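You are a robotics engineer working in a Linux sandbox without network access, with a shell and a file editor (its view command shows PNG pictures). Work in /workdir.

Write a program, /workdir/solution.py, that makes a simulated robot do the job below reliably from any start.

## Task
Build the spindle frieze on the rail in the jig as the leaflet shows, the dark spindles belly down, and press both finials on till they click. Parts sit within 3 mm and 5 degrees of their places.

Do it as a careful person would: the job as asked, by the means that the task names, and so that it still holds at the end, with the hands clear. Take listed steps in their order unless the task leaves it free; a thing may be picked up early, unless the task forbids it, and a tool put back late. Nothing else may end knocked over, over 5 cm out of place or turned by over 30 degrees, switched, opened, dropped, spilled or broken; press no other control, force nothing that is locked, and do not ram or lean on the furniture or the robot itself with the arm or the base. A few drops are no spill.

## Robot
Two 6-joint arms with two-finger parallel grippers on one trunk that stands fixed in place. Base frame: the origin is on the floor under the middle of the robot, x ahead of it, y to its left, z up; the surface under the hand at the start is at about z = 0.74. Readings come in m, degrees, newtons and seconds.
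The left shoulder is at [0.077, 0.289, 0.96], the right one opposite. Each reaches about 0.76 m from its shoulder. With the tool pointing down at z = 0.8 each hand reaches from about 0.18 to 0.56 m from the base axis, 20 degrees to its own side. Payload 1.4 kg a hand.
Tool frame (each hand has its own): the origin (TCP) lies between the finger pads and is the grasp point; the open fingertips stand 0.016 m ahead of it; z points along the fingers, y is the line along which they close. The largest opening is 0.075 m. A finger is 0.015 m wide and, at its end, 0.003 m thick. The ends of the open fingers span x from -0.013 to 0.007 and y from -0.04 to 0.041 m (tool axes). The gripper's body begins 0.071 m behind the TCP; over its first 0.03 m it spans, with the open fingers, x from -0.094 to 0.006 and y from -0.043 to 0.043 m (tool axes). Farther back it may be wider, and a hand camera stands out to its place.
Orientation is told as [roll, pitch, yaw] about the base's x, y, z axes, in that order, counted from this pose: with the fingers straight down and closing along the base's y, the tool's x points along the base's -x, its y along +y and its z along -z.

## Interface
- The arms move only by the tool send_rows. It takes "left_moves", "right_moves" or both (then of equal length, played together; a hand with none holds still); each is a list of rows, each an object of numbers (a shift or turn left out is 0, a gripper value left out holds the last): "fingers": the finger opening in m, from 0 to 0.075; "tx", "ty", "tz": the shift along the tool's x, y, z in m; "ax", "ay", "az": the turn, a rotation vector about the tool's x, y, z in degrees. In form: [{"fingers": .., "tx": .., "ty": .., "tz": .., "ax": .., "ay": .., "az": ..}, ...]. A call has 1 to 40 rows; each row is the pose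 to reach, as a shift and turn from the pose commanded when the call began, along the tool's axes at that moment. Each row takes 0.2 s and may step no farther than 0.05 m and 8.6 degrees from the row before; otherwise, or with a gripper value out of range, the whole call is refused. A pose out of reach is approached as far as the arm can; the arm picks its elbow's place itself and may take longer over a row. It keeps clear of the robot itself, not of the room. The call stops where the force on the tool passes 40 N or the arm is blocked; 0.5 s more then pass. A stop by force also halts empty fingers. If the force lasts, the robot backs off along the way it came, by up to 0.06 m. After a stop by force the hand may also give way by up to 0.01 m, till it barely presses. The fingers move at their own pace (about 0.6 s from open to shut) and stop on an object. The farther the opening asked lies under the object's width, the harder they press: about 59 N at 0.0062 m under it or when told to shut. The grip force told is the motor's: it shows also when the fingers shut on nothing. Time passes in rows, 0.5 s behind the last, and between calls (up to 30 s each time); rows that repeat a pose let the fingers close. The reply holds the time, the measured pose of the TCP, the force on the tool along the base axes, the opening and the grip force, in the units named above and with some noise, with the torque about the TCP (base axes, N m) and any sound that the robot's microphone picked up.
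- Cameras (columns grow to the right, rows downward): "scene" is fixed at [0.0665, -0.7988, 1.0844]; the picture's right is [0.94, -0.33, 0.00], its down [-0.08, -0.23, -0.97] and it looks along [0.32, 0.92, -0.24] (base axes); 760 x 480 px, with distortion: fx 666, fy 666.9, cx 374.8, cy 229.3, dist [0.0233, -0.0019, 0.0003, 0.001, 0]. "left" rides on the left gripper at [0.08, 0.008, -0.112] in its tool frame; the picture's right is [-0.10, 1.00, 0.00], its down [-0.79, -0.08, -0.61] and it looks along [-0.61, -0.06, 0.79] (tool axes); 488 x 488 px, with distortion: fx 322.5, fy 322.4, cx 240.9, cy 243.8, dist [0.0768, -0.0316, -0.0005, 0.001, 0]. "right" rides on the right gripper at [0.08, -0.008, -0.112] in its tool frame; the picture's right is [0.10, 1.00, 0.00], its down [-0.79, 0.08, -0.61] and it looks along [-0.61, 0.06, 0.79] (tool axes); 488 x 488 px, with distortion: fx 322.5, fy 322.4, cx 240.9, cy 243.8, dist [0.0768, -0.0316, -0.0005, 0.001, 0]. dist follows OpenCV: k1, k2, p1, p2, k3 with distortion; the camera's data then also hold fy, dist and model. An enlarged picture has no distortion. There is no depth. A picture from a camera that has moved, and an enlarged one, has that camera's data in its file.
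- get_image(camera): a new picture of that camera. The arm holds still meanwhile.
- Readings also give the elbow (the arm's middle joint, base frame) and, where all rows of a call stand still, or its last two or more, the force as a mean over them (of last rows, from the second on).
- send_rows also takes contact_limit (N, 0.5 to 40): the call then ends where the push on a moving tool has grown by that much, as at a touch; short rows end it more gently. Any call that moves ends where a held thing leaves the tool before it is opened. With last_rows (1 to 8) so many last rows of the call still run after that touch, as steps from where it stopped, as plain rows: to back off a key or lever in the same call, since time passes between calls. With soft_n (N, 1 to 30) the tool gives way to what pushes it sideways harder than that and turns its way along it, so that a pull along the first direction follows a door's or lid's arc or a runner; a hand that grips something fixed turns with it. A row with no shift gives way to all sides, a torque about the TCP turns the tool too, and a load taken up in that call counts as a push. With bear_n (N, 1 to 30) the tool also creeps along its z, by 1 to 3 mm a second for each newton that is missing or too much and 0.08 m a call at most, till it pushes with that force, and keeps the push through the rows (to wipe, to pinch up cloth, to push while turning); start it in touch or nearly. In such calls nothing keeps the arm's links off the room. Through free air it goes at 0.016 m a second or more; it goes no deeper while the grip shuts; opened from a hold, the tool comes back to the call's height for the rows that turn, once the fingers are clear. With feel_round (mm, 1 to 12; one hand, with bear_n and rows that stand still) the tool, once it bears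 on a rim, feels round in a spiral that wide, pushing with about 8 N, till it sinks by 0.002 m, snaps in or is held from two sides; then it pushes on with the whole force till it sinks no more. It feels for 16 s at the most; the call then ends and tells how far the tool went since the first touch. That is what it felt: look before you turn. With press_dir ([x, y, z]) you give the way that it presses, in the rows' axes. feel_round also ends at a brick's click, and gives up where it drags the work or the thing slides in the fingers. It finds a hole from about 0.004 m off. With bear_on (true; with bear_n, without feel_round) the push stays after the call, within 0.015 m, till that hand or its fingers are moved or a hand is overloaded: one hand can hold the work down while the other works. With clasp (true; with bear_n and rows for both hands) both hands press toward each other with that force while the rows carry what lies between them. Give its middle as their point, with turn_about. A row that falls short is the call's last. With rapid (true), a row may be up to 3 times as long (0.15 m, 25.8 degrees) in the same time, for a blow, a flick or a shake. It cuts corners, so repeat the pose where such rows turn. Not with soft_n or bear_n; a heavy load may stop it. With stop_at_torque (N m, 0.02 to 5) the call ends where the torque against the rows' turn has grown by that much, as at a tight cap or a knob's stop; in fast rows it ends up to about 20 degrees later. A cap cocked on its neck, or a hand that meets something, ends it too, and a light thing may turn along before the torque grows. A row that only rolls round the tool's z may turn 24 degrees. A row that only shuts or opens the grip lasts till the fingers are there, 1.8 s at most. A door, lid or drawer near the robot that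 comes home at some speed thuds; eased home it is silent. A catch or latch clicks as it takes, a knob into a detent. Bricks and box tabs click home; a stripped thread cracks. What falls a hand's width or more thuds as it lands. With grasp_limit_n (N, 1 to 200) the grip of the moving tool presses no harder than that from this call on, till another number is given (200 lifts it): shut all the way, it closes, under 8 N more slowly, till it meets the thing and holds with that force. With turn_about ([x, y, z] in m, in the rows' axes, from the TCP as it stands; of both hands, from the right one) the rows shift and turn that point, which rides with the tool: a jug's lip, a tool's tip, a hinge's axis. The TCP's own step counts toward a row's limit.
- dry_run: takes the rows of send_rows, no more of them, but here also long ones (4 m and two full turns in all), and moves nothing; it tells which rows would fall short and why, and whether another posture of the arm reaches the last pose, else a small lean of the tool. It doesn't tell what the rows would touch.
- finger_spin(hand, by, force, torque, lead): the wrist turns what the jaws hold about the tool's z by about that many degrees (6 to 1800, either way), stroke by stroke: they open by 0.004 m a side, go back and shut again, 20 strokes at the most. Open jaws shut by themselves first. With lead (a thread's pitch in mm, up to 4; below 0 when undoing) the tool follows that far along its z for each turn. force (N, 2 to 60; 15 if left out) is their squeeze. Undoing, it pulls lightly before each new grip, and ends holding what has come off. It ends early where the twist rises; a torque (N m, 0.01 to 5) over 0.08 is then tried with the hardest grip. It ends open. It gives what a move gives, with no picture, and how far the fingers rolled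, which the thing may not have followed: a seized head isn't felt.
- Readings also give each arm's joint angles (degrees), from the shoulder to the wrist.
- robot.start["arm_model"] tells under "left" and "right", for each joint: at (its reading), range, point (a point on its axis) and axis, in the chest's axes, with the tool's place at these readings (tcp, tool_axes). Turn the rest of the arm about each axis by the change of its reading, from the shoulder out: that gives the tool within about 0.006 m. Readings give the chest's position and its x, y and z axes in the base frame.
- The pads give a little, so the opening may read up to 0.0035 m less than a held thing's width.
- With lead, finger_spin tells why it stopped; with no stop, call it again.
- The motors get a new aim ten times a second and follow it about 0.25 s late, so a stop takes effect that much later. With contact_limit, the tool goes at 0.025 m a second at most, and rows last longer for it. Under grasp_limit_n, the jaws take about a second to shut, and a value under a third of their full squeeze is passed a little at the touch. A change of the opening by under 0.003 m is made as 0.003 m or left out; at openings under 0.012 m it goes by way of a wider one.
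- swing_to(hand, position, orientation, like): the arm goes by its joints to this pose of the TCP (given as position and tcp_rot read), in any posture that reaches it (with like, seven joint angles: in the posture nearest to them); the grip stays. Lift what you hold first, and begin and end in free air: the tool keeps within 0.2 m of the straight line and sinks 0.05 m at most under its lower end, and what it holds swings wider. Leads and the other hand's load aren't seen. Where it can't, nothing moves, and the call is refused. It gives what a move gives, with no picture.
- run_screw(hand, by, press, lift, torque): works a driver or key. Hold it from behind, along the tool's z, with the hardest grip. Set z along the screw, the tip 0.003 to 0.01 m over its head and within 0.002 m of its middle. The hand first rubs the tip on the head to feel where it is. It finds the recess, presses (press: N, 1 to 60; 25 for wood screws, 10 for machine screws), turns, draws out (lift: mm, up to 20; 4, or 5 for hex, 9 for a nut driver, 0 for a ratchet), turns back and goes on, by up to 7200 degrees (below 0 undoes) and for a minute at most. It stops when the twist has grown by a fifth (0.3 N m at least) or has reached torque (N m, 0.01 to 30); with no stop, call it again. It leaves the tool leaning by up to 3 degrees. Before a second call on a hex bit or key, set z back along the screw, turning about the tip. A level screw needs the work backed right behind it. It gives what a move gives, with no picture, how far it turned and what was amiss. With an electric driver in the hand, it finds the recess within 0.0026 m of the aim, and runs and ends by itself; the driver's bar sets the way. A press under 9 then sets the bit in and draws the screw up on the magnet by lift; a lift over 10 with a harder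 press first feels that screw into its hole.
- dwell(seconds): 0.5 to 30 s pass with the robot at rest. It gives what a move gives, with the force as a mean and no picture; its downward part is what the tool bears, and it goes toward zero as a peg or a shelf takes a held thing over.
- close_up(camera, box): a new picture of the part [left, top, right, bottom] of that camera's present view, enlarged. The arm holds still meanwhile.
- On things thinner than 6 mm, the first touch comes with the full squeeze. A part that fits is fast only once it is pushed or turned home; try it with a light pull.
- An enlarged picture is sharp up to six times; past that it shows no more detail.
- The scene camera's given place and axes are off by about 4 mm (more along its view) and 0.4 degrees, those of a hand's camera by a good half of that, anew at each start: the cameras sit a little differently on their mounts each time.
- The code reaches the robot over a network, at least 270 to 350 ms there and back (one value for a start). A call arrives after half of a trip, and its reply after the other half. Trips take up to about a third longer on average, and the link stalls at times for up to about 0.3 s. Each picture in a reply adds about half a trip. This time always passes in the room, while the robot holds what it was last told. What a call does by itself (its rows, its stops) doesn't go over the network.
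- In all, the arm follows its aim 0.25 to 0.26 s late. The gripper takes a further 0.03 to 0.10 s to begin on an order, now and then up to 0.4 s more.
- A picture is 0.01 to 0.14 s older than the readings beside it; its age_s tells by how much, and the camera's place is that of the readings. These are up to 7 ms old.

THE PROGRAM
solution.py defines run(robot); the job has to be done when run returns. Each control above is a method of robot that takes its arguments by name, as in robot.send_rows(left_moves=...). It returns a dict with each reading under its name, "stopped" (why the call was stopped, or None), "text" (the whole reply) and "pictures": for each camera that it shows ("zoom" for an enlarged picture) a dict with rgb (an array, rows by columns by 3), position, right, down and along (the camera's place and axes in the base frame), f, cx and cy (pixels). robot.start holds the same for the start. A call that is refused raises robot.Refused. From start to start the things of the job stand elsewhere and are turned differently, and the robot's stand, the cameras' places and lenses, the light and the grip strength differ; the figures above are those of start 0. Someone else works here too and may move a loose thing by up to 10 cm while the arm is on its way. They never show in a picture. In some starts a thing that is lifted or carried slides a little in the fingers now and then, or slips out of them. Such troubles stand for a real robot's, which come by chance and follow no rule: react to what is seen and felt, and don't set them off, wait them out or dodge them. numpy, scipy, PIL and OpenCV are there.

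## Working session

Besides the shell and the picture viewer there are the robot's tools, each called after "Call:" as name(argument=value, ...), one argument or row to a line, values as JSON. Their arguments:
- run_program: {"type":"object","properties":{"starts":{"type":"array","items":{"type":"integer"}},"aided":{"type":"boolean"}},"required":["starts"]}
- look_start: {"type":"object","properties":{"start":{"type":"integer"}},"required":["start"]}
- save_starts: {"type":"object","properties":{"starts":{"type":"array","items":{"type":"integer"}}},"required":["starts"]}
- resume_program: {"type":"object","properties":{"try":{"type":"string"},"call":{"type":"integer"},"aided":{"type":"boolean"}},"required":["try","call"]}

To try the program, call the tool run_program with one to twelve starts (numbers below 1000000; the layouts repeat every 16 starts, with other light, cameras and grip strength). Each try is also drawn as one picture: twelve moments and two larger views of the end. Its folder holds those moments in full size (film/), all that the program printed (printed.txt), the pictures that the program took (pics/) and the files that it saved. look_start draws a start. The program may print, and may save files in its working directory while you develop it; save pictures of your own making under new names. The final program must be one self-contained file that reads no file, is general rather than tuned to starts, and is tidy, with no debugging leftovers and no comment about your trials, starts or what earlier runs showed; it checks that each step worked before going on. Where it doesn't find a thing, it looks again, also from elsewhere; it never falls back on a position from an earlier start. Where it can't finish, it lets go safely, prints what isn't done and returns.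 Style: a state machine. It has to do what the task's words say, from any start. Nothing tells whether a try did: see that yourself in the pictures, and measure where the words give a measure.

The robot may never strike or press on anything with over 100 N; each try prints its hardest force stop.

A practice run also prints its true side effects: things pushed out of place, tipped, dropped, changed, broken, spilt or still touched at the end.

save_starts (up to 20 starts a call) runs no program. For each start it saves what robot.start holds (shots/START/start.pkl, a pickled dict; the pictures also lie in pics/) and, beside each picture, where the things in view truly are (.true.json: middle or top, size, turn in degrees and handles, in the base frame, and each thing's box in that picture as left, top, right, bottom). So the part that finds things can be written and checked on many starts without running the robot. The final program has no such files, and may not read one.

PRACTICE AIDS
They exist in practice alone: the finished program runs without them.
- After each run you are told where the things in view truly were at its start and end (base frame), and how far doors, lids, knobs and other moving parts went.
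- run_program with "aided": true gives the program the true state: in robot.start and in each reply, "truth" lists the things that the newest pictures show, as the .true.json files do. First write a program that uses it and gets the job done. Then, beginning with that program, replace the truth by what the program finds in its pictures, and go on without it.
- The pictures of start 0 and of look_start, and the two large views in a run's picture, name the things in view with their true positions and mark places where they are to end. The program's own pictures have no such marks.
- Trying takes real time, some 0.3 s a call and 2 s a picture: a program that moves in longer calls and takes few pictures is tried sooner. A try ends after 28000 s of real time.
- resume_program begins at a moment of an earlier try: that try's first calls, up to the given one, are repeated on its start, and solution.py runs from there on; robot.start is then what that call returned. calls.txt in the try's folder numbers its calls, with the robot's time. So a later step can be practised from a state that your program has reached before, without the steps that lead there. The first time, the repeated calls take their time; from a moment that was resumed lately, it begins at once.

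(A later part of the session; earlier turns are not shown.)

```bash
cd /workdir; ls; ls src dev; wc -l src/*; cat dev/build.sh
```

```text
dev
pics
runs
shots
solution.py
solution_final_v1.py.txt
src
src_old0
src_old1
src_old2
src_old3
src_old4
start0
dev:
ba.py
bench0.py
bench1.py
build.sh
debug_tail.py
e1.py
e2.py
e3.py
e30.py
e31.py
e32.py
ed.py
err.pkl
flip.py
flip.sh
geo.pkl
kin.py
lib.py
moves.py
odd.py
poses.pkl
raw.py
resume.py
sheet.py
stats.py
sum.sh
t1.py
t10.py
t11.py
t12.py
t13.py
t14.py
t15.py
t16.py
t17.py
t18.py
t19.py
t2.py
t20.py
t21.py
t22.py
t23.py
t24.py
t25.py
t26.py
t27.py
t3.py
t4.py
t40.py
t41.py
t42.py
t43.py
t44.py
t5.py
t50.py
t51.py
t6.py
t7.py
t8.py
t9.py
tor.sh
torture.py
tr.sh
x.py
x10.py
x11.py
x20.py
x_base.py
x_flip.py
x_tor.py
x_views.py

src:
a_geometry.py
b_bench.py
c_vision.py
d_arm.py
e_plan.py
f_bench.py
g_job.py
  268 src/a_geometry.py
   65 src/b_bench.py
  258 src/c_vision.py
  264 src/d_arm.py
  156 src/e_plan.py
  177 src/f_bench.py
  565 src/g_job.py
 1753 total
#!/bin/bash
cd /workdir
python3 - <<'P'
import glob
open('solution.py','w').write('\n\n\n'.join(open(f).read().strip('\n') for f in sorted(glob.glob('src/[a-z]_*.py')))+'\n')
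P
if [ "$1" != final ]; then cat dev/debug_tail.py >> solution.py; fi
python3 -c "import ast;ast.parse(open('solution.py').read())" && wc -l solution.py
```

```bash
cd /workdir; cat src/g_job.py
```

```text
# ---------------------------------------------------------------- the job

TRIES = 10                  # grips that one seat may cost
PRESSES = 3                 # hard presses after which a finial that stays silent is left alone
PRESS_LIMIT = 32            # N


class Stuck(Exception):
    """The job can't go on."""


class Seat:
    """A place of the frieze, the part that is in it, and whether that part is home."""

    def __init__(self, name, y, z):
        self.name, self.offset = name, place(0, y, z)
        self.part, self.done, self.silent = None, False, False
        self.tries = self.presses = 0

    def __str__(self):
        return f"{self.name} at {self.offset[1, 3] / MM:+.0f} mm along the rail"


def leaflet_order():
    """The seats in the leaflet's order; within a step, the one farthest from the rack comes first."""
    top = RAIL_TOP + SHAFT
    return ([Seat("ball spindle", y, RAIL_TOP) for y in HOLES[::-2]]
            + [Seat("vase spindle", y, RAIL_TOP) for y in HOLES[-2::-2]]
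            + [Seat("post", y, RAIL_TOP) for y in (MORTISE, -MORTISE)] + [Seat("top rail", 0, top)]
            + [Seat("finial", y, top + TOP_RAIL_HEIGHT) for y in (MORTISE, -MORTISE)])


class Job:
    """The state machine: each state is a method that returns the next state, or None at the end.

    start       survey > take_stock > choose
    each seat   choose > plan > approach > close > lift > carry > align > lower > release > check > choose
    a finial    choose > plan_press > approach > close > press > release > check > choose
    turn over   choose > plan_turn > approach > close > lift > meet > approach > close > hand_over > take_back
    trouble     take_back > carry;  dropped > missing > hunt > choose;  give_up > finish
    end         choose > inspect > choose > finish > report
    """

    def __init__(self, robot):
        self.robot, self.rng = robot, np.random.default_rng(1)
        self.arms = [Arm(robot, "left"), Arm(robot, "right")]
        self.bench = Bench(self.arms, self.rng)
        self.seats = leaflet_order()
        self.seat = self.part = None            # the seat being worked on and the part meant for it
        self.arm = self.eye = None              # the arm that works and the arm whose camera guides it
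        self.grip = self.origin = self.goal = None
        self.last_seen = {}                     # where a part of each name went missing
        self.misses = 0                         # failed tries to lower the held part in
        self.inspected = self.returning = False

    def run(self, state):
        while state is not None:
            try:
                state = state()
            except (Stuck, self.robot.Refused, ValueError, cv2.error) as trouble:
                print("Stopped:", trouble)
                state = self.give_up if state not in (self.give_up, self.finish) else self.report

    # ---- moving and looking

    def travel(self, arm, goal, opening=None):
        """Takes a hand to a pose on a free way; returns whether it got there."""
        for _ in range(3):
            way = route(arm, goal, self.bench.obstacles(arm), self.rng)
            if way is None:
                continue
            arm.send(way, step=0.03 if arm.load is None else 0.02, fingers=opening)
            if arm.load is not None and not arm.holds():
                return False
            miss = twist_between(arm.tool(), goal)
            if length(miss[:3]) < 6 * MM and length(miss[3:]) < 3 * DEG:
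                return True
        return False

    def park(self, arm):
        """Takes a hand up and to its own side, unless it holds something."""
        home = pose((0.28, 0.36 * arm.sign, 1.02), pointing(8 * DEG, 0))
        if arm.load is None and length(arm.tool()[:3, 3] - home[:3, 3]) > 0.02 and not self.travel(arm, home):
            raise Stuck(f"the {arm.side} hand can't be taken out of the way")

    def back_off(self, arm):
        """Opens a hand and draws it back along its fingers."""
        arm.load = None
        arm.set_fingers(KINDS[self.part.name].opening)
        arm.send([arm.tool() @ pose(-STAND_OFF * UP)], step=0.015)

    def view_of(self, point, arm=None, **wishes):
        """A picture of a point from a good place, by the nearer arm unless one is named; None if that fails."""
        if arm is None:
            arm = min(self.arms, key=lambda arm: length(point - arm.chain.points[0]))
            self.park(self.bench.other(arm))
        target = viewpoint(arm, point, self.bench.obstacles(arm), **wishes)
        if target is None or not self.travel(arm, target):
            return None
        view = self.bench.look(arm)
        return view if view.placed else None

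    def on_bench(self, x, y, z):
        return apply(self.bench.T, np.array([x, y, z]) * MM)

    def spare(self, name):
        """The known parts of this name that are in no seat."""
        taken = [seat.part for seat in self.seats]
        return [part for part in self.bench.parts if part.name == name and part not in taken]

    def is_at(self, part, T, views):
        """Fits a part to each view near the pose T; returns how far it stands above it, or None if it isn't there."""
        kind, heights = KINDS[part.name], []
        for view in views:
            options = [(T, spread([0.7, 0.7, 1.5], 0.5), 0.05), (T, spread([2, 2, 6], 2), 0)]
            if view is None or not self.bench.best_fit(view, part, options, 0.65):
                return None
            aside, up, lean = kind.misfit(part, T)
            if aside > 2.5 * MM or lean > 3 * DEG:
                return None
            heights.append(up)
        return max(heights)

    def examine(self, part, T):
        """Like is_at, with pictures taken for the purpose from up to three sides."""
        ends = KINDS[part.name].tips if part.name == "top rail" else [part.skin.mean(axis=0)]
        for side in (0, 35, -35):
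            views = (self.view_of(point, distance=0.22, lean=30, side=side) for point in apply(T, ends))
            height = self.is_at(part, T, views)
            if height is not None:
                return height
        return None

    def slots(self, name):
        """The places in the racks for spindles or for posts."""
        xs, y = (POST_SLOTS, -RACK_Y) if name == "post" else (SPINDLE_SLOTS, RACK_Y)
        return [self.bench.T @ place(x, y, RACK_TOP) for x in xs]

    def open_holes(self, name):
        """The places on the bottom rail that take such a part and have none yet."""
        return [self.bench.T @ seat.offset for seat in self.seats
                if seat.part is None and KINDS[seat.name] is KINDS[name]]

    def read_holes(self, places, name):
        """Finds out which part like the named one stands the right way up at each place; returns those found."""
        bench, found = self.bench, []
        names = [other for other, kind in KINDS.items() if kind is KINDS[name]]
        unknown = [slot for slot in (make(name, T) for T in places) if bench.free(slot)]
        bench.parts += unknown
        for side in (45, 20, -30, 45, 0, 60):
            if not unknown:
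                break
            middle = np.mean([slot.T[:3, 3] for slot in unknown[:3]], axis=0) + 50 * MM * UP
            view = self.view_of(middle, distance=0.27, lean=15, side=np.sign(middle[1]) * side)
            for slot in list(unknown) if view is not None else []:
                bench.forget(slot)
                scores = [bench.locate(view, make(other, slot.T), spread(0.6, 0.4)) for other in names]
                if max(scores) > 0.7:
                    found.append(make(names[int(np.argmax(scores))]))
                    bench.settle(found[-1], slot.T)
                    unknown.remove(slot)
                else:
                    bench.parts.append(slot)
        for slot in unknown:
            bench.forget(slot)
        return found

    # ---- states: finding things

    def survey(self):
        """Finds the jig."""
        left, right = self.arms
        for arm, x, y in ((left, 0.36, 0.10), (right, 0.36, -0.10), (left, 0.30, 0.05), (right, 0.40, -0.15)):
            self.park(self.bench.other(arm))
            if self.travel(arm, pose((x, y, 1.02), pointing(10 * DEG, 0)), WIDE_OPEN) and self.bench.find_frame(arm):
                return self.take_stock
        raise Stuck("the jig wasn't found")

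    def take_stock(self):
        """Finds the parts where the kit lays them out."""
        left, right = self.arms
        for arm, name in ((left, "ball spindle"), (right, "post")):
            self.park(self.bench.other(arm))
            self.view_of(self.on_bench(0, arm.sign * RACK_Y / 2, 30), arm, distance=0.33)
            self.read_holes(self.slots(name), name)
        view = self.view_of(self.on_bench(*LAID_OUT["finial"]), right, distance=0.22, side=-30)
        while view is not None and len(self.spare("finial")) < 2 and self.bench.discover(view, "finial"):
            pass
        view = self.view_of(self.on_bench(*LAID_OUT["top rail"]), distance=0.36, lean=0)
        if view is not None:
            self.bench.discover(view, "top rail")
        return self.choose

    def hunt(self):
        """Searches for a part that isn't where it was: in the holes that fit it, and all over the bench."""
        name = self.seat.name
        if name not in LAID_OUT:
            if self.read_holes(self.open_holes(name), name) + self.read_holes(self.slots(name), name):
                return self.choose
        near = self.last_seen.get(name, self.on_bench(*LAID_OUT.get(name, (-100, 0, 20))))
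        points = [self.on_bench(x, y, 20) for x in (-130, 20) for y in (-330, -200, -70, 70, 200, 330)]
        points.sort(key=lambda point: length(point - near))
        for point in [np.r_[near[:2], points[0][2]]] + points:
            view = self.view_of(point, distance=0.36 if name == "top rail" else 0.26, lean=0)
            if view is not None and self.bench.discover(view, name):
                return self.choose
        raise Stuck(f"no {name} was found")

    def missing(self):
        """Gives up the idea of where the part is."""
        self.last_seen[self.part.name] = self.part.T[:3, 3]
        self.bench.forget(self.part)
        self.seat.part = None
        return self.hunt

    # ---- states: deciding

    def choose(self):
        """Takes the next open seat and a part for it."""
        self.seat = seat = next((seat for seat in self.seats if not seat.done), None)
        if seat is None or seat.name == "top rail":
            if not self.inspected:
                return self.inspect
            if seat is None:
                return self.finish
        if seat.tries >= TRIES:
            raise Stuck(f"the {seat} doesn't go in")
        if seat.part is not None:
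            self.part = seat.part
            return self.plan_press
        spare = self.spare(seat.name)
        if not spare:
            return self.hunt
        if self.part not in spare:              # one that stands in the seat already, else the nearest
            target = (self.bench.T @ seat.offset)[:3, 3]
            self.part = min(spare, key=lambda part: (length(part.T[:3, 3] - target) > 0.02, part.T[0, 3]))
        return self.plan_turn if seat.name == "top rail" and fallen(self.part.T) else self.plan

    def grips_at(self, T):
        """For each arm, its best grips on the part where that has the pose T; after a failure others get a chance."""
        found = []
        for arm in self.arms:
            obstacles = [body for body in self.bench.obstacles(arm, but=self.part) if body.name != "hand"]
            tools, cost = best_grips(arm, self.part, T, obstacles)
            found.append((tools, cost + 4 * max(self.seat.tries - 2, 0) * self.rng.random(len(cost))))
        return found

    def stopovers(self):
        """Places where the part may be set down for a new grip."""
        bench, part, name = self.bench, self.part, self.part.name
        if name == "top rail":
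            spots = [bench.T @ place(x, y, 0) for x in (-115, -145) for y in (-45, 0, 45)]
        elif name == "finial":
            spots = [bench.T @ place(x, y, 0) for x in (-80, -130) for y in (-120, -40, 40)]
        else:
            spots = [T for T in self.open_holes(name) if not np.allclose(T, bench.T @ self.seat.offset)]
        if fallen(part.T) and name != "top rail":
            spots += [bench.T @ place(-100, y, 0) @ spun(yaw * DEG) @ resting(name, -90)
                      for y in (-100, 100) for yaw in (-70, 70)]
        return [T for T in spots if all(other.distance(apply(T, part.skin), 0.02).min() > 12 * MM
                                        for other in bench.parts if other is not part)]

    def plan(self):
        """Chooses the hand and its grip, and whether the part goes straight to its seat or by a stopover."""
        part, seat = self.part, self.bench.T @ self.seat.offset
        self.seat.tries += 1

        def leg(source, target):
            cost = np.array([a[1] + b[1] + KINDS[part.name].grips(part).costs for a, b in zip(source, target)])
            hand, grip = np.unravel_index(cost.argmin(), cost.shape)
            return cost.min(), self.arms[hand], source[hand][0][grip]

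        here, there = self.grips_at(part.T), self.grips_at(seat)
        cost, self.arm, tool = leg(here, there)
        self.goal = seat
        for T in self.stopovers() if cost > 30 else []:
            between = self.grips_at(T)
            first, second = leg(here, between), leg(between, there)
            if 20 + first[0] * 0.5 + second[0] < cost:
                cost, self.arm, tool, self.goal = 20 + first[0] * 0.5 + second[0], first[1], first[2], T
        if not np.isfinite(cost):
            raise Stuck(f"no hand can take the {part.name} to its place")
        self.grip = inverse(part.T) @ tool
        return self.approach

    def choose_grip(self, T, tilt):
        """Chooses the hand and the grip nearest to a tilt that reach the part, taken to have the pose T."""
        self.seat.tries += 1
        options, tilts = self.grips_at(T), KINDS[self.part.name].grips(self.part).tilts
        cost = np.array([cost + np.abs(tilts / DEG - tilt) for _, cost in options])
        if not np.isfinite(cost.min()):
            raise Stuck(f"no hand can get at the {self.part.name}")
        hand, grip = np.unravel_index(cost.argmin(), cost.shape)
        self.arm, self.grip = self.arms[hand], inverse(self.part.T) @ options[hand][0][grip]
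        self.goal = self.bench.T @ self.seat.offset

    def plan_press(self):
        """Chooses the grip that puts the wrist most nearly over the part, since a soft wrist gives sideways."""
        self.choose_grip(self.part.T, 11)
        return self.approach

    def plan_turn(self):
        """Chooses a grip on whichever side of an overturned top rail is up."""
        self.choose_grip(max((self.part.T @ rolled(roll) for roll in (90, 180, 270)), key=lambda T: T[2, 2]), 0)
        return self.approach

    # ---- states: handling a part

    def approach(self):
        """Brings the open fingers round the part."""
        arm, part, bench = self.arm, self.part, self.bench
        kind, settled, offered = KINDS[part.name], part in bench.settled, bench.other(arm).load is part
        self.park(bench.other(arm))
        if not self.travel(arm, part.T @ self.grip @ pose(-STAND_OFF * UP), kind.opening):
            return self.meet if offered else self.choose
        for step in range(6):
            view, before = bench.look(arm), part.T
            doubt = (spread(6, 2) if offered else spread(0.5, 0.6) if settled
                     else spread([3, 3, 0.3], [0.2, 0.2, 1.5]))
            if not bench.best_fit(view, part, [(part.T, doubt, 0)], 0.6) and step == 0:
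                return self.meet if offered else self.missing
            if settled:
                part.T = before
            elif part.name == "top rail" and step == 0 and bench.wrong_side(view, part):
                part.T, self.grip = part.T @ rolled(180), rolled(180) @ self.grip
            miss = twist_between(arm.tool(), part.T @ self.grip)[:3]
            if length(miss) < (1.2 + 0.2 * step) * MM and abs(miss @ arm.tool()[:3, 1]) < (0.6 + 0.2 * step) * MM:
                return self.close
            arm.send([part.T @ self.grip], step=0.015)
        self.back_off(arm)
        return self.meet if offered else self.choose

    def close(self):
        """Shuts the fingers and checks that they hold the part."""
        arm, part = self.arm, self.part
        hold, offered = inverse(arm.tool()) @ part.T, self.bench.other(arm).load is part
        for listener in self.arms:
            listener.clicked = False
        if not arm.grasp(TOP_RAIL_HEIGHT * MM if abs(hold[1, 2]) > 0.7 else KINDS[part.name].width):
            self.back_off(arm)
            return self.meet if offered else self.missing
        if part is self.seat.part:
            return self.press
        if part in self.bench.settled:
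            self.bench.settled.remove(part)
        arm.load, arm.hold, self.returning = part, hold, False
        if offered:
            return self.hand_over
        self.origin = part.T
        return self.lift

    def lift(self):
        """Draws the part straight up; one that stays behind is put down for a better grip."""
        arm, depth = self.arm, KINDS[self.part.name].depth
        arm.send([shifted(arm.tool(), (depth + HOVER) * UP)], step=0.008)
        if not arm.holds():
            return self.dropped
        self.bench.follow_load(arm, arm, False)
        if self.part.T[2, 3] - self.origin[2, 3] < depth + 2 * MM:
            return self.take_back
        return self.meet if self.part.name == "top rail" and fallen(self.part.T) else self.carry

    def meet(self):
        """Holds the overturned top rail out to the other hand: its top if that can be reached, else its underside."""
        bench = self.bench
        self.arm = giver = next(arm for arm in self.arms if arm.load is not None)
        taker = bench.other(giver)
        self.park(taker)
        self.seat.tries += 1
        obstacles = [body for body in bench.obstacles(giver) if body.name != "hand"]
        rescue = KINDS[self.part.name].rescue
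        for roll in (0, 180) if self.seat.tries < TRIES and self.stopovers() else ():
            grips = rolled(roll) @ rescue.poses[rescue.tilts == 0].reshape(-1, 4, 4)
            options = [(*meeting(giver, taker, grip, obstacles, self.rng), grip) for grip in grips]
            cost, tool, grip = min(options, key=lambda option: option[0])
            if np.isfinite(cost) and giver.holds() and self.travel(giver, tool):
                self.arm, self.grip = taker, grip
                return self.approach
        return self.take_back

    def hand_over(self):
        """Leaves the top rail to the hand that has just grasped it, which is to lay it on the table."""
        arm = self.arm
        self.back_off(self.bench.other(arm))
        arm.hold = inverse(self.grip)
        self.bench.follow_load(arm, arm, False)
        flat = min(self.stopovers(), key=lambda T: abs(T[1, 3]))
        self.origin = flat @ rolled(0 if arm.hold[2, 2] < 0 else 180)
        return self.take_back

    def carry(self):
        """Brings the part over its goal."""
        arm, kind = self.arm, KINDS[self.part.name]
        self.park(self.bench.other(arm))
        goals = self.goal @ kind.spins
        tools = goals @ inverse(arm.hold)
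        cost = pose_cost(arm, grip_stages(tools, kind), arm.skin(kind.opening), self.bench.obstacles(arm),
                         least_room=0.3 * DEG, least_spare=-3 * MM)
        for k in np.argsort(cost)[:2]:
            if np.isfinite(cost[k]) and self.travel(arm, shifted(tools[k], (kind.depth + HOVER) * UP)):
                self.goal, self.eye, self.misses = goals[k], arm, 0
                return self.align
            if not arm.holds():
                return self.dropped
        return self.take_back

    def take_back(self):
        """Makes the place where the held part came from its goal, so that it can be gripped anew."""
        self.arm.hold_still()
        if not self.arm.holds():
            return self.dropped
        if self.returning:
            raise Stuck(f"the {self.part.name} can't be put back")
        self.goal, self.returning = self.origin, True
        return self.carry

    def follow(self, touching=False):
        """Measures the held part; where its own hand sees too little, the other hand's camera is fetched."""
        arm, bench = self.arm, self.bench
        if (self.eye is not arm or self.part.name != "top rail") and bench.follow_load(arm, self.eye, touching):
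            return True
        other = bench.other(arm)
        tips = apply(self.goal, KINDS[self.part.name].tips) + 15 * MM * UP
        tip = tips[np.argmax(tips[:, 1] * other.sign)]
        for side in np.roll([0, 30, -30], -self.misses):
            if self.view_of(tip, other, distance=0.2, lean=35, side=side) and bench.follow_load(arm, other, touching):
                self.eye = other
                return True
        return False

    def align(self):
        """Lines the part up just over its goal."""
        arm, part = self.arm, self.part
        kind = KINDS[part.name]
        for depth in kind.depths:
            over = shifted(self.goal, (depth + 4 * MM) * UP)
            for step in range(7):
                if not arm.holds():
                    return self.dropped
                if not self.follow():
                    return self.take_back
                aside, up, lean = kind.misfit(part, over)
                if aside < (0.7 + 0.2 * step) * MM and abs(up) < 3 * MM and lean < 1 * DEG:
                    break
                arm.send([kind.nearest_spin(over, part.T) @ inverse(arm.hold)], step=0.005)
        return self.lower

    def lower(self):
        """Lets the part down step by step; where it sticks, it is lifted and lined up anew."""
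        arm, part = self.arm, self.part
        kind = KINDS[part.name]
        nudge = self.rng.normal(0, [1.2 * MM, 1.2 * MM, 0, 0, 0, 0.3 * DEG]) * (self.misses > 1)
        goal = moved(kind.nearest_spin(self.goal, part.T), nudge)
        for aim in np.linspace(kind.depths[-1] - 5 * MM, kind.proud - 1.5 * MM, 1 + len(kind.depths)):
            arm.send([shifted(goal, aim * UP) @ inverse(arm.hold)], step=0.003, contact_limit=20)
            if not arm.holds():
                return self.dropped
            self.follow(touching=True)
            if kind.misfit(part, goal)[1] > max(aim + 4.2 * MM, 5 * MM):
                arm.send([shifted(goal, (kind.depth + 6 * MM) * UP) @ inverse(arm.hold)], step=0.005)
                self.eye, self.misses = arm, self.misses + 1
                return self.align if self.misses < 6 else self.take_back
        return self.release

    def release(self):
        """Lets go of the part."""
        self.back_off(self.arm)
        return self.check

    def dropped(self):
        """The part has left the fingers; unless it fell into its goal, it has to be found anew."""
        self.back_off(self.arm)
        near = length(self.part.T[:3, 3] - self.goal[:3, 3]) < 0.06
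        self.inspected = False
        return self.check if near else self.missing

    def press(self):
        """Pushes the gripped finial straight down, harder and harder, until it clicks."""
        arm = self.arm
        rest, idle = arm.read, arm.force[2]
        for _ in range(20):
            arm.bear_down(rest, 3 * MM)
            if arm.clicked or arm.reply["stopped"] or arm.force[2] - idle > PRESS_LIMIT or not arm.holds():
                break
        arm.ease_off()
        self.seat.presses += 1
        return self.release

    # ---- states: checking and ending

    def check(self):
        """Looks whether the part that was let go stands at its goal."""
        part, seat, bench = self.part, self.seat, self.bench
        kind, self.inspected = KINDS[part.name], False
        bench.settled = [other for other in bench.settled if other is not part]
        height = None if part.name == "top rail" else self.is_at(part, self.goal, [bench.look(self.arm)])
        if height is None or height > kind.proud + 1.5 * MM:
            height = self.examine(part, self.goal)
        if height is None:
            return self.missing
        if height > kind.proud + 1.5 * MM:
            seat.part = None
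        elif length(self.goal[:3, 3] - (bench.T @ seat.offset)[:3, 3]) < MM:
            seat.silent = kind.proud > 0 and not any(arm.clicked for arm in self.arms)
            seat.part, seat.done = part, not seat.silent or seat.presses >= PRESSES
            bench.settle(part, shifted(self.goal, (0 if seat.done else kind.proud) * UP))
        elif part.name not in LAID_OUT and not fallen(self.goal):
            bench.settle(part, self.goal)
        return self.choose

    def inspect(self):
        """Looks over all that is built, and reopens a seat whose part isn't home any more."""
        bench = self.bench
        doubtful = [seat for seat in self.seats if seat.done]
        for y in (-90, 90):
            view = self.view_of(self.on_bench(0, y, 100), distance=0.3, lean=30)
            for seat in list(doubtful):
                T = seat.part.T
                height, seat.part.T = self.is_at(seat.part, T, [view]), T
                if height is not None and height < 1.5 * MM:
                    doubtful.remove(seat)
        for seat in doubtful:
            part, T = seat.part, seat.part.T
            bench.settled.remove(part)
            height = self.examine(part, T)
            if height is not None and height < 1.5 * MM:
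                bench.settle(part, T)
                continue
            seat.part, seat.done = None, False
            if height is None:
                self.last_seen[part.name] = T[:3, 3]
                bench.forget(part)
        self.inspected = True
        return self.choose

    def give_up(self):
        """Sets down what a hand still holds."""
        for arm in self.arms:
            if arm.load is not None:
                depth = KINDS[arm.load.name].depth
                self.park(self.bench.other(arm))
                self.travel(arm, shifted(self.origin @ inverse(arm.hold), (depth + HOVER) * UP))
                height = arm.load.T[2, 3] - self.origin[2, 3]
                arm.send([shifted(arm.tool(), -height * UP)], step=0.004, contact_limit=12)
                self.back_off(arm)
        return self.finish

    def finish(self):
        """Takes both hands clear."""
        for arm in self.arms:
            self.park(arm)
        return self.report

    def report(self):
        """Tells what isn't done."""
        open_seats = [f"{seat} (no click was heard)" if seat.silent else str(seat)
                      for seat in self.seats if seat.silent or not seat.done]
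        print("Not done: " + "; ".join(open_seats) if open_seats else "Done: the frieze is built.")


def run(robot):
    job = Job(robot)
    job.run(job.survey)
```

```bash
cd /workdir; cat src/a_geometry.py src/b_bench.py
```

```text
"""Builds the spindle frieze with two arms and their hand cameras.

The arms' readings are too coarse for the joints of the frieze, so every pick and
every insertion is steered by fitting a solid model of the bench to the edges in
the hand camera's picture.  The job itself is a state machine (see Job).

Poses are 4 x 4 matrices in the base frame.  A twist is a shift and a rotation
vector along the base axes, about the pose's own origin.
"""
import cv2
import numpy as np
from scipy.spatial.transform import Rotation

MM = 1e-3
DEG = np.pi / 180
UP = np.array([0.0, 0.0, 1.0])


# ---------------------------------------------------------------- poses

def turn(vector):
    return Rotation.from_rotvec(np.array(vector, float)).as_matrix()


def turn_vector(matrix):
    return Rotation.from_matrix(matrix).as_rotvec()


def pose(position=(0, 0, 0), axes=np.eye(3)):
    T = np.zeros(np.broadcast_shapes(np.shape(position)[:-1], np.shape(axes)[:-2]) + (4, 4))
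    T[..., :3, :3], T[..., :3, 3], T[..., 3, 3] = axes, position, 1
    return T


def inverse(T):
    return pose(-T[:3, :3].T @ T[:3, 3], T[:3, :3].T)


def apply(T, points):
    return np.asarray(points, float) @ T[:3, :3].T + T[:3, 3]


def moved(T, twist):
    return pose(T[..., :3, 3] + twist[..., :3], turn(twist[..., 3:]) @ T[..., :3, :3])


def shifted(T, shift):
    return pose(T[..., :3, 3] + shift, T[..., :3, :3])


def twist_between(A, B):
    turning = B[..., :3, :3] @ np.swapaxes(A[..., :3, :3], -1, -2)
    return np.concatenate([B[..., :3, 3] - A[..., :3, 3], turn_vector(turning)], axis=-1)


def place(x, y, z):
    return pose(np.array([x, y, z]) * MM)


def spun(angles):
    return pose(axes=turn(np.multiply.outer(angles, UP)))


def pointing(tilt, yaw):
    """Axes of a tool that leans its fingers forward from straight down by tilt, heading yaw."""
    return turn(np.multiply.outer(yaw, UP)) @ turn(np.multiply.outer(np.pi - tilt, [0, 1, 0]))


def glide(A, B, shares):
    return moved(A, np.outer(shares, twist_between(A, B)))


def length(v):
    return np.linalg.norm(v, axis=-1)


def unit(v):
    return v / np.maximum(np.linalg.norm(v, axis=-1, keepdims=True), 1e-12)


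def spread(shift_mm, turn_deg, axes=None):
    """Covariance of a twist from standard deviations along the given axes."""
    sd = np.r_[np.ones(3) * shift_mm * MM, np.ones(3) * turn_deg * DEG]
    A = np.kron(np.eye(2), np.eye(3) if axes is None else axes)
    return A @ np.diag(sd ** 2) @ A.T


def carried_over(arm):
    """Maps a twist about one point to the same twist about a point `arm` away."""
    A = np.tile(np.eye(6), np.shape(arm)[:-1] + (1, 1))
    A[..., :3, 3:] = np.cross(np.asarray(arm)[..., None, :], np.eye(3))
    return A


# ---------------------------------------------------------------- solids

def line_points(a, b):
    n = max(2, int(length(b - a) / MM))
    return a + np.outer((np.arange(n) + 0.5) / n, b - a), np.tile((b - a) / n, (n, 1))


class Box:
    """A block with eased edges; sizes in mm, upright about (x, y)."""

    def __init__(self, size_x, size_y, z0, z1, x=0.0, y=0.0, ease=0.2):
        self.lo = np.array([x - size_x / 2, y - size_y / 2, z0]) * MM
        self.hi = np.array([x + size_x / 2, y + size_y / 2, z1]) * MM
        ends = np.array([self.lo + ease * MM, self.hi - ease * MM])
        points, steps, faces = [], [], []
        for along in range(3):
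            i, j = (along + 1) % 3, (along + 2) % 3
            for side_i in (0, 1):
                for side_j in (0, 1):
                    a, b = ends[0].copy(), ends[1].copy()
                    a[i] = b[i] = ends[side_i, i]
                    a[j] = b[j] = ends[side_j, j]
                    P, S = line_points(a, b)
                    points.append(P[1:-1])
                    steps.append(S[1:-1])
                    faces.append(np.tile([i + 3 * side_i, j + 3 * side_j], (len(P) - 2, 1)))
        self.points, self.steps, self.faces = map(np.concatenate, (points, steps, faces))
        self.skin = np.concatenate([np.linspace(P[0], P[-1], len(P) // 14 + 2) for P in points])

    def distance(self, points):
        out = np.maximum(self.lo - points, points - self.hi)
        return length(np.maximum(out, 0)) + np.minimum(out.max(axis=1), 0)

    def outline(self, eye):
        seen = np.r_[eye < self.lo, eye > self.hi][self.faces].any(axis=1)
        return self.points[seen], self.steps[seen]

    def hit(self, eye, rays):
        """Ray parameter of the first hit (inf for a miss) and the face that is hit."""
        rays = np.where(np.abs(rays) < 1e-12, 1e-12, rays)
        a, b = (self.lo - eye) / rays, (self.hi - eye) / rays
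        near, far = np.minimum(a, b), np.maximum(a, b).min(axis=1)
        t = near.max(axis=1)
        return np.where((t < far) & (t > 0), t, np.inf), near.argmax(axis=1)


class Turned:
    """A turned piece about the z axis; the profile is (z, radius) in mm, from the foot up."""

    def __init__(self, profile):
        closed = np.array([(profile[0][0], 0)] + list(profile) + [(profile[-1][0], 0)], float)
        self.z = (closed[:, 0] + 1e-3 * np.arange(len(closed))) * MM
        self.r = closed[:, 1] * MM
        self.normal = unit(np.c_[np.diff(self.z), -np.diff(self.r)])
        self.bend = np.diff(np.arctan2(self.normal[:, 1], self.normal[:, 0]))
        self.patch = np.r_[0, np.cumsum(np.abs(self.bend) > 28 * DEG)]
        width = 2 * self.r.max() / MM + 0.1
        self.bounds = Box(width, width, self.z[0] / MM - 0.1, self.z[-1] / MM + 0.1)
        self.lo, self.hi = self.bounds.lo, self.bounds.hi
        a = np.arange(6) * np.pi / 3
        self.skin = np.concatenate([np.c_[r * np.cos(a), r * np.sin(a), z + 0 * a] for z, r in profile]) * MM

    def distance(self, points):
        out = np.c_[length(points[:, :2]) - self.r.max(), self.z[0] - points[:, 2], points[:, 2] - self.z[-1]]
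        return length(np.maximum(out, 0)) + np.minimum(out.max(axis=1), 0)

    def outline(self, eye):
        reach, bearing = np.hypot(eye[0], eye[1]), np.arctan2(eye[1], eye[0])
        nr, nz = self.normal.T
        limit = (nr * self.r[:-1] + nz * (self.z[:-1] - eye[2])) / (nr * reach + 1e-12)
        points, steps = [], []
        for k in np.flatnonzero(np.abs(limit) < 1):
            for a in bearing + np.array([-1, 1]) * np.arccos(limit[k]):
                P, S = line_points(*[np.array([self.r[m] * np.cos(a), self.r[m] * np.sin(a), self.z[m]])
                                     for m in (k, k + 1)])
                points.append(P)
                steps.append(S)
        a = np.arange(64) * np.pi / 32
        facing = np.cos(a - bearing) > limit[:, None]
        for k, bend in enumerate(self.bend):
            rim = facing[k] & facing[k + 1] & (abs(bend) > 28 * DEG)
            if bend > 0:
                rim |= facing[k] != facing[k + 1]
            c, s, r = np.cos(a[rim]), np.sin(a[rim]), self.r[k + 1]
            points.append(np.c_[r * c, r * s, np.full(len(c), self.z[k + 1])])
            steps.append(np.c_[-s, c, 0 * c] * r * np.pi / 32)
        return np.concatenate(points), np.concatenate(steps)

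    def hit(self, eye, rays):
        t, patch = np.full(len(rays), np.inf), np.zeros(len(rays), int)
        near = np.isfinite(self.bounds.hit(eye, rays)[0])
        if near.any():
            d = rays[near][:, :, None]
            slope = np.diff(self.r) / np.diff(self.z)
            r0, r1 = self.r[:-1] + slope * (eye[2] - self.z[:-1]), slope * d[:, 2]
            a = d[:, 0] ** 2 + d[:, 1] ** 2 - r1 ** 2
            b = eye[0] * d[:, 0] + eye[1] * d[:, 1] - r0 * r1
            square = b * b - a * (eye[0] ** 2 + eye[1] ** 2 - r0 ** 2)
            best = np.full(a.shape, np.inf)
            for sign in (-1, 1):
                root = (-b + sign * np.sqrt(np.abs(square))) / np.where(a == 0, 1e-18, a)
                z = eye[2] + root * d[:, 2]
                inside = (square >= 0) & (root > 0) & (z >= self.z[:-1]) & (z <= self.z[1:])
                best = np.where(inside, np.minimum(best, root), best)
            t[near], patch[near] = best.min(axis=1), self.patch[best.argmin(axis=1)]
        return t, patch


def round_hole(x, y, z, width):
    a = np.arange(32) * np.pi / 16
    r = width / 2 * MM
    return (np.array([x, y, z]) * MM + r * np.c_[np.cos(a), np.sin(a), 0 * a],
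            np.c_[-np.sin(a), np.cos(a), 0 * a] * r * np.pi / 16)


def square_hole(x, y, z, width):
    corners = (np.array([x, y, z]) + width / 2 * np.array([[1, -1, 0], [1, 1, 0], [-1, 1, 0], [-1, -1, 0]])) * MM
    sides = [line_points(corners[k], corners[(k + 1) % 4]) for k in range(4)]
    return tuple(np.concatenate([side[k][1:-1] for side in sides]) for k in (0, 1))


def underneath(hole):
    """The rim of a hole in a face that looks down."""
    points, steps = hole
    return points[::-1], -steps[::-1]


def flute(side, x, y, z0, z1, width):
    """The rim of a dark upright groove in the face at x, turned by quarter turns; its long sides count little."""
    along = np.linspace(z0 + 2, z1 - 2, 20)
    rim = ([(x, y + way * width / 2, z, 0, 0, way) for way in (1, -1) for z in along]
           + [(x, y, z0, 0, 2, 0), (x, y, z1, 0, -2, 0)])
    quarter = turn(side * np.pi / 2 * UP)
    return np.array(rim)[:, :3] * MM @ quarter.T, np.array(rim)[:, 3:] * MM @ quarter.T


class Body:
    """A rigid thing on the bench: solids, the rims of dark holes in them, and where it is thought to be."""

    def __init__(self, name, solids, holes=(), T=None):
        self.name, self.solids, self.holes = name, solids, holes
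        self.T = np.eye(4) if T is None else T
        self.skin = np.concatenate([solid.skin for solid in solids])

    def distance(self, points, horizon):
        """How far each point is from the body, where that is under the horizon."""
        nearest = np.full(len(points), horizon)
        around = apply(self.T, self.skin)
        close = np.flatnonzero(points[:, 2] < around[:, 2].max() + horizon)
        local = apply(inverse(self.T), points[close])
        for solid in self.solids:
            near = ((local > solid.lo - horizon) & (local < solid.hi + horizon)).all(axis=1)
            nearest[close[near]] = np.minimum(nearest[close[near]], solid.distance(local[near]))
        return nearest

    def hit(self, eye, rays):
        back = inverse(self.T)
        eye, rays = apply(back, eye), rays @ self.T[:3, :3]
        t, surface = np.full(len(rays), np.inf), np.zeros(len(rays), int)
        for k, solid in enumerate(self.solids):
            depth, face = solid.hit(eye, rays)
            surface = np.where(depth < t, 32 * k + face, surface)
            t = np.minimum(t, depth)
        return t, surface

    def outline(self, eye):
        """Points on the edges that face the eye, the steps between them, and which are rims of holes."""
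        eye = apply(inverse(self.T), eye)
        parts = [solid.outline(eye) for solid in self.solids]
        solid_count = sum(len(P) for P, _ in parts)
        parts += [(P, S) for P, S in self.holes if unit(np.cross(P - P[0], S).sum(axis=0)) @ unit(eye - P[0]) > 0.25]
        points, steps = (np.concatenate([part[k] for part in parts]) for k in (0, 1))
        return apply(self.T, points), steps @ self.T[:3, :3].T, np.arange(len(points)) >= solid_count



# ---------------------------------------------------------------- the kit (sizes in mm)
# The bench frame lies on the table under the middle of the bottom rail, y along the rail.
# A spindle's or post's frame lies at its lower shoulder, a finial's and the top rail's underneath.

TABLE_HEIGHT = 0.74
RACK_TOP, RAIL_TOP, SHAFT, TOP_RAIL_HEIGHT = 20, 34, 100, 22
HOLES, MORTISE = (104, 52, 0, -52, -104), 156
RACK_Y, FRONT_EDGE = 270, -190
SPINDLE_SLOTS, POST_SLOTS = (-120, -65, -10, 45, 100), (25, 90)
LAID_OUT = {"finial": (-85, -RACK_Y, 35), "top rail": (-120, -80, 20)}      # where to look first for loose parts

FOOT = [(-11, 2.8), (-7, 4.8), (0, 4.8), (0, 9.5), (8.6, 9.5)]
HEAD = [(91, 9.5), (100, 9.5), (100, 4.8), (107, 4.8), (111, 2.8)]
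VASE = [(13, 6), (18, 9.4), (26, 11.8), (34, 11.8), (44, 9.7), (58, 7.2), (70, 5.7), (80.5, 5.2), (84, 8), (88, 6)]
BALL = [(12, 6), (15, 8), (18.7, 5.5), (37, 5.5), (40, 8.1), (44.2, 10.5), (50, 11.8), (55.8, 10.5), (60, 8.1),
        (63, 5.5), (81.7, 5.5), (85, 8), (88, 6)]
SHAPES = {
    "ball spindle": [Turned(FOOT + BALL + HEAD)],
    "vase spindle": [Turned(FOOT + VASE + HEAD)],
    "post": [Box(28.4, 28.4, 0, 99.6), Box(14.4, 14.4, 99.6, 119.5), Box(14.4, 14.4, -11, 0),
             Turned([(119.1, 4.6), (122, 5.3), (122, 4), (131.5, 4), (134, 2.7)])],
    "finial": [Turned([(0, 13), (8.9, 13), (13.2, 8.3), (17.7, 11.9), (22.7, 12.8), (28.5, 11.2), (33.8, 6.1),
                       (36, 1.9)])],
    "top rail": [Box(36.7, 364.8, 13.8, 22.2), Box(32.7, 361.2, 0, 13.8)],
    "table": [Box(260, 770, -30, 0, x=-60, y=-45), Box(100, 125, -30, 0, x=120, y=277.5),
              Box(100, 215, -30, 0, x=120, y=-322.5)],      # only where it is bare
    "jig": [Box(72.4, 400.5, 0, 20.2), Box(32.4, 360.2, 20.2, 34.1)],
    "racks": [Box(280.3, 48.5, 0, 20.2, x=-10, y=y) for y in (RACK_Y, -RACK_Y)],
}
OPENINGS = {
    "jig": [round_hole(0, y, RAIL_TOP, 9.8) for y in HOLES]
           + [square_hole(0, y, RAIL_TOP, 14.5) for y in (MORTISE, -MORTISE)],
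    "top rail": [square_hole(0, y, TOP_RAIL_HEIGHT, 14.5) for y in (MORTISE, -MORTISE)]
                + [underneath(square_hole(0, y, 0, 14.5)) for y in (MORTISE, -MORTISE)],
    "post": [flute(side, 14.2, y, 16, 84, 1.6) for side in range(4) for y in (-6, 0, 6)],
}


# The ways in which a loose part can rest on the table, as degrees of roll about its y axis.
ROLLS = {"ball spindle": (90,), "vase spindle": (92, -92), "post": (90, -90), "finial": (0, 90, -90),
         "top rail": (0, 180, 82, -82)}


def make(name, T=None):
    return Body(name, SHAPES[name], OPENINGS.get(name, ()), T)


def resting(name, roll):
    """The pose of a part that has rolled over by so many degrees and rests with its middle over the origin."""
    T = pose(axes=turn([0, roll * DEG, 0]))
    points = apply(T, make(name).skin)
    low, high = points.min(axis=0), points.max(axis=0)
    return shifted(T, -np.r_[(low + high)[:2] / 2, low[2]])


def rolled(degrees):
    """Turns the top rail about its long middle line."""
    middle = place(0, 0, TOP_RAIL_HEIGHT / 2)
    return middle @ pose(axes=turn([0, degrees * DEG, 0])) @ inverse(middle)


def fallen(T):
    return T[2, 2] < 0.7
```

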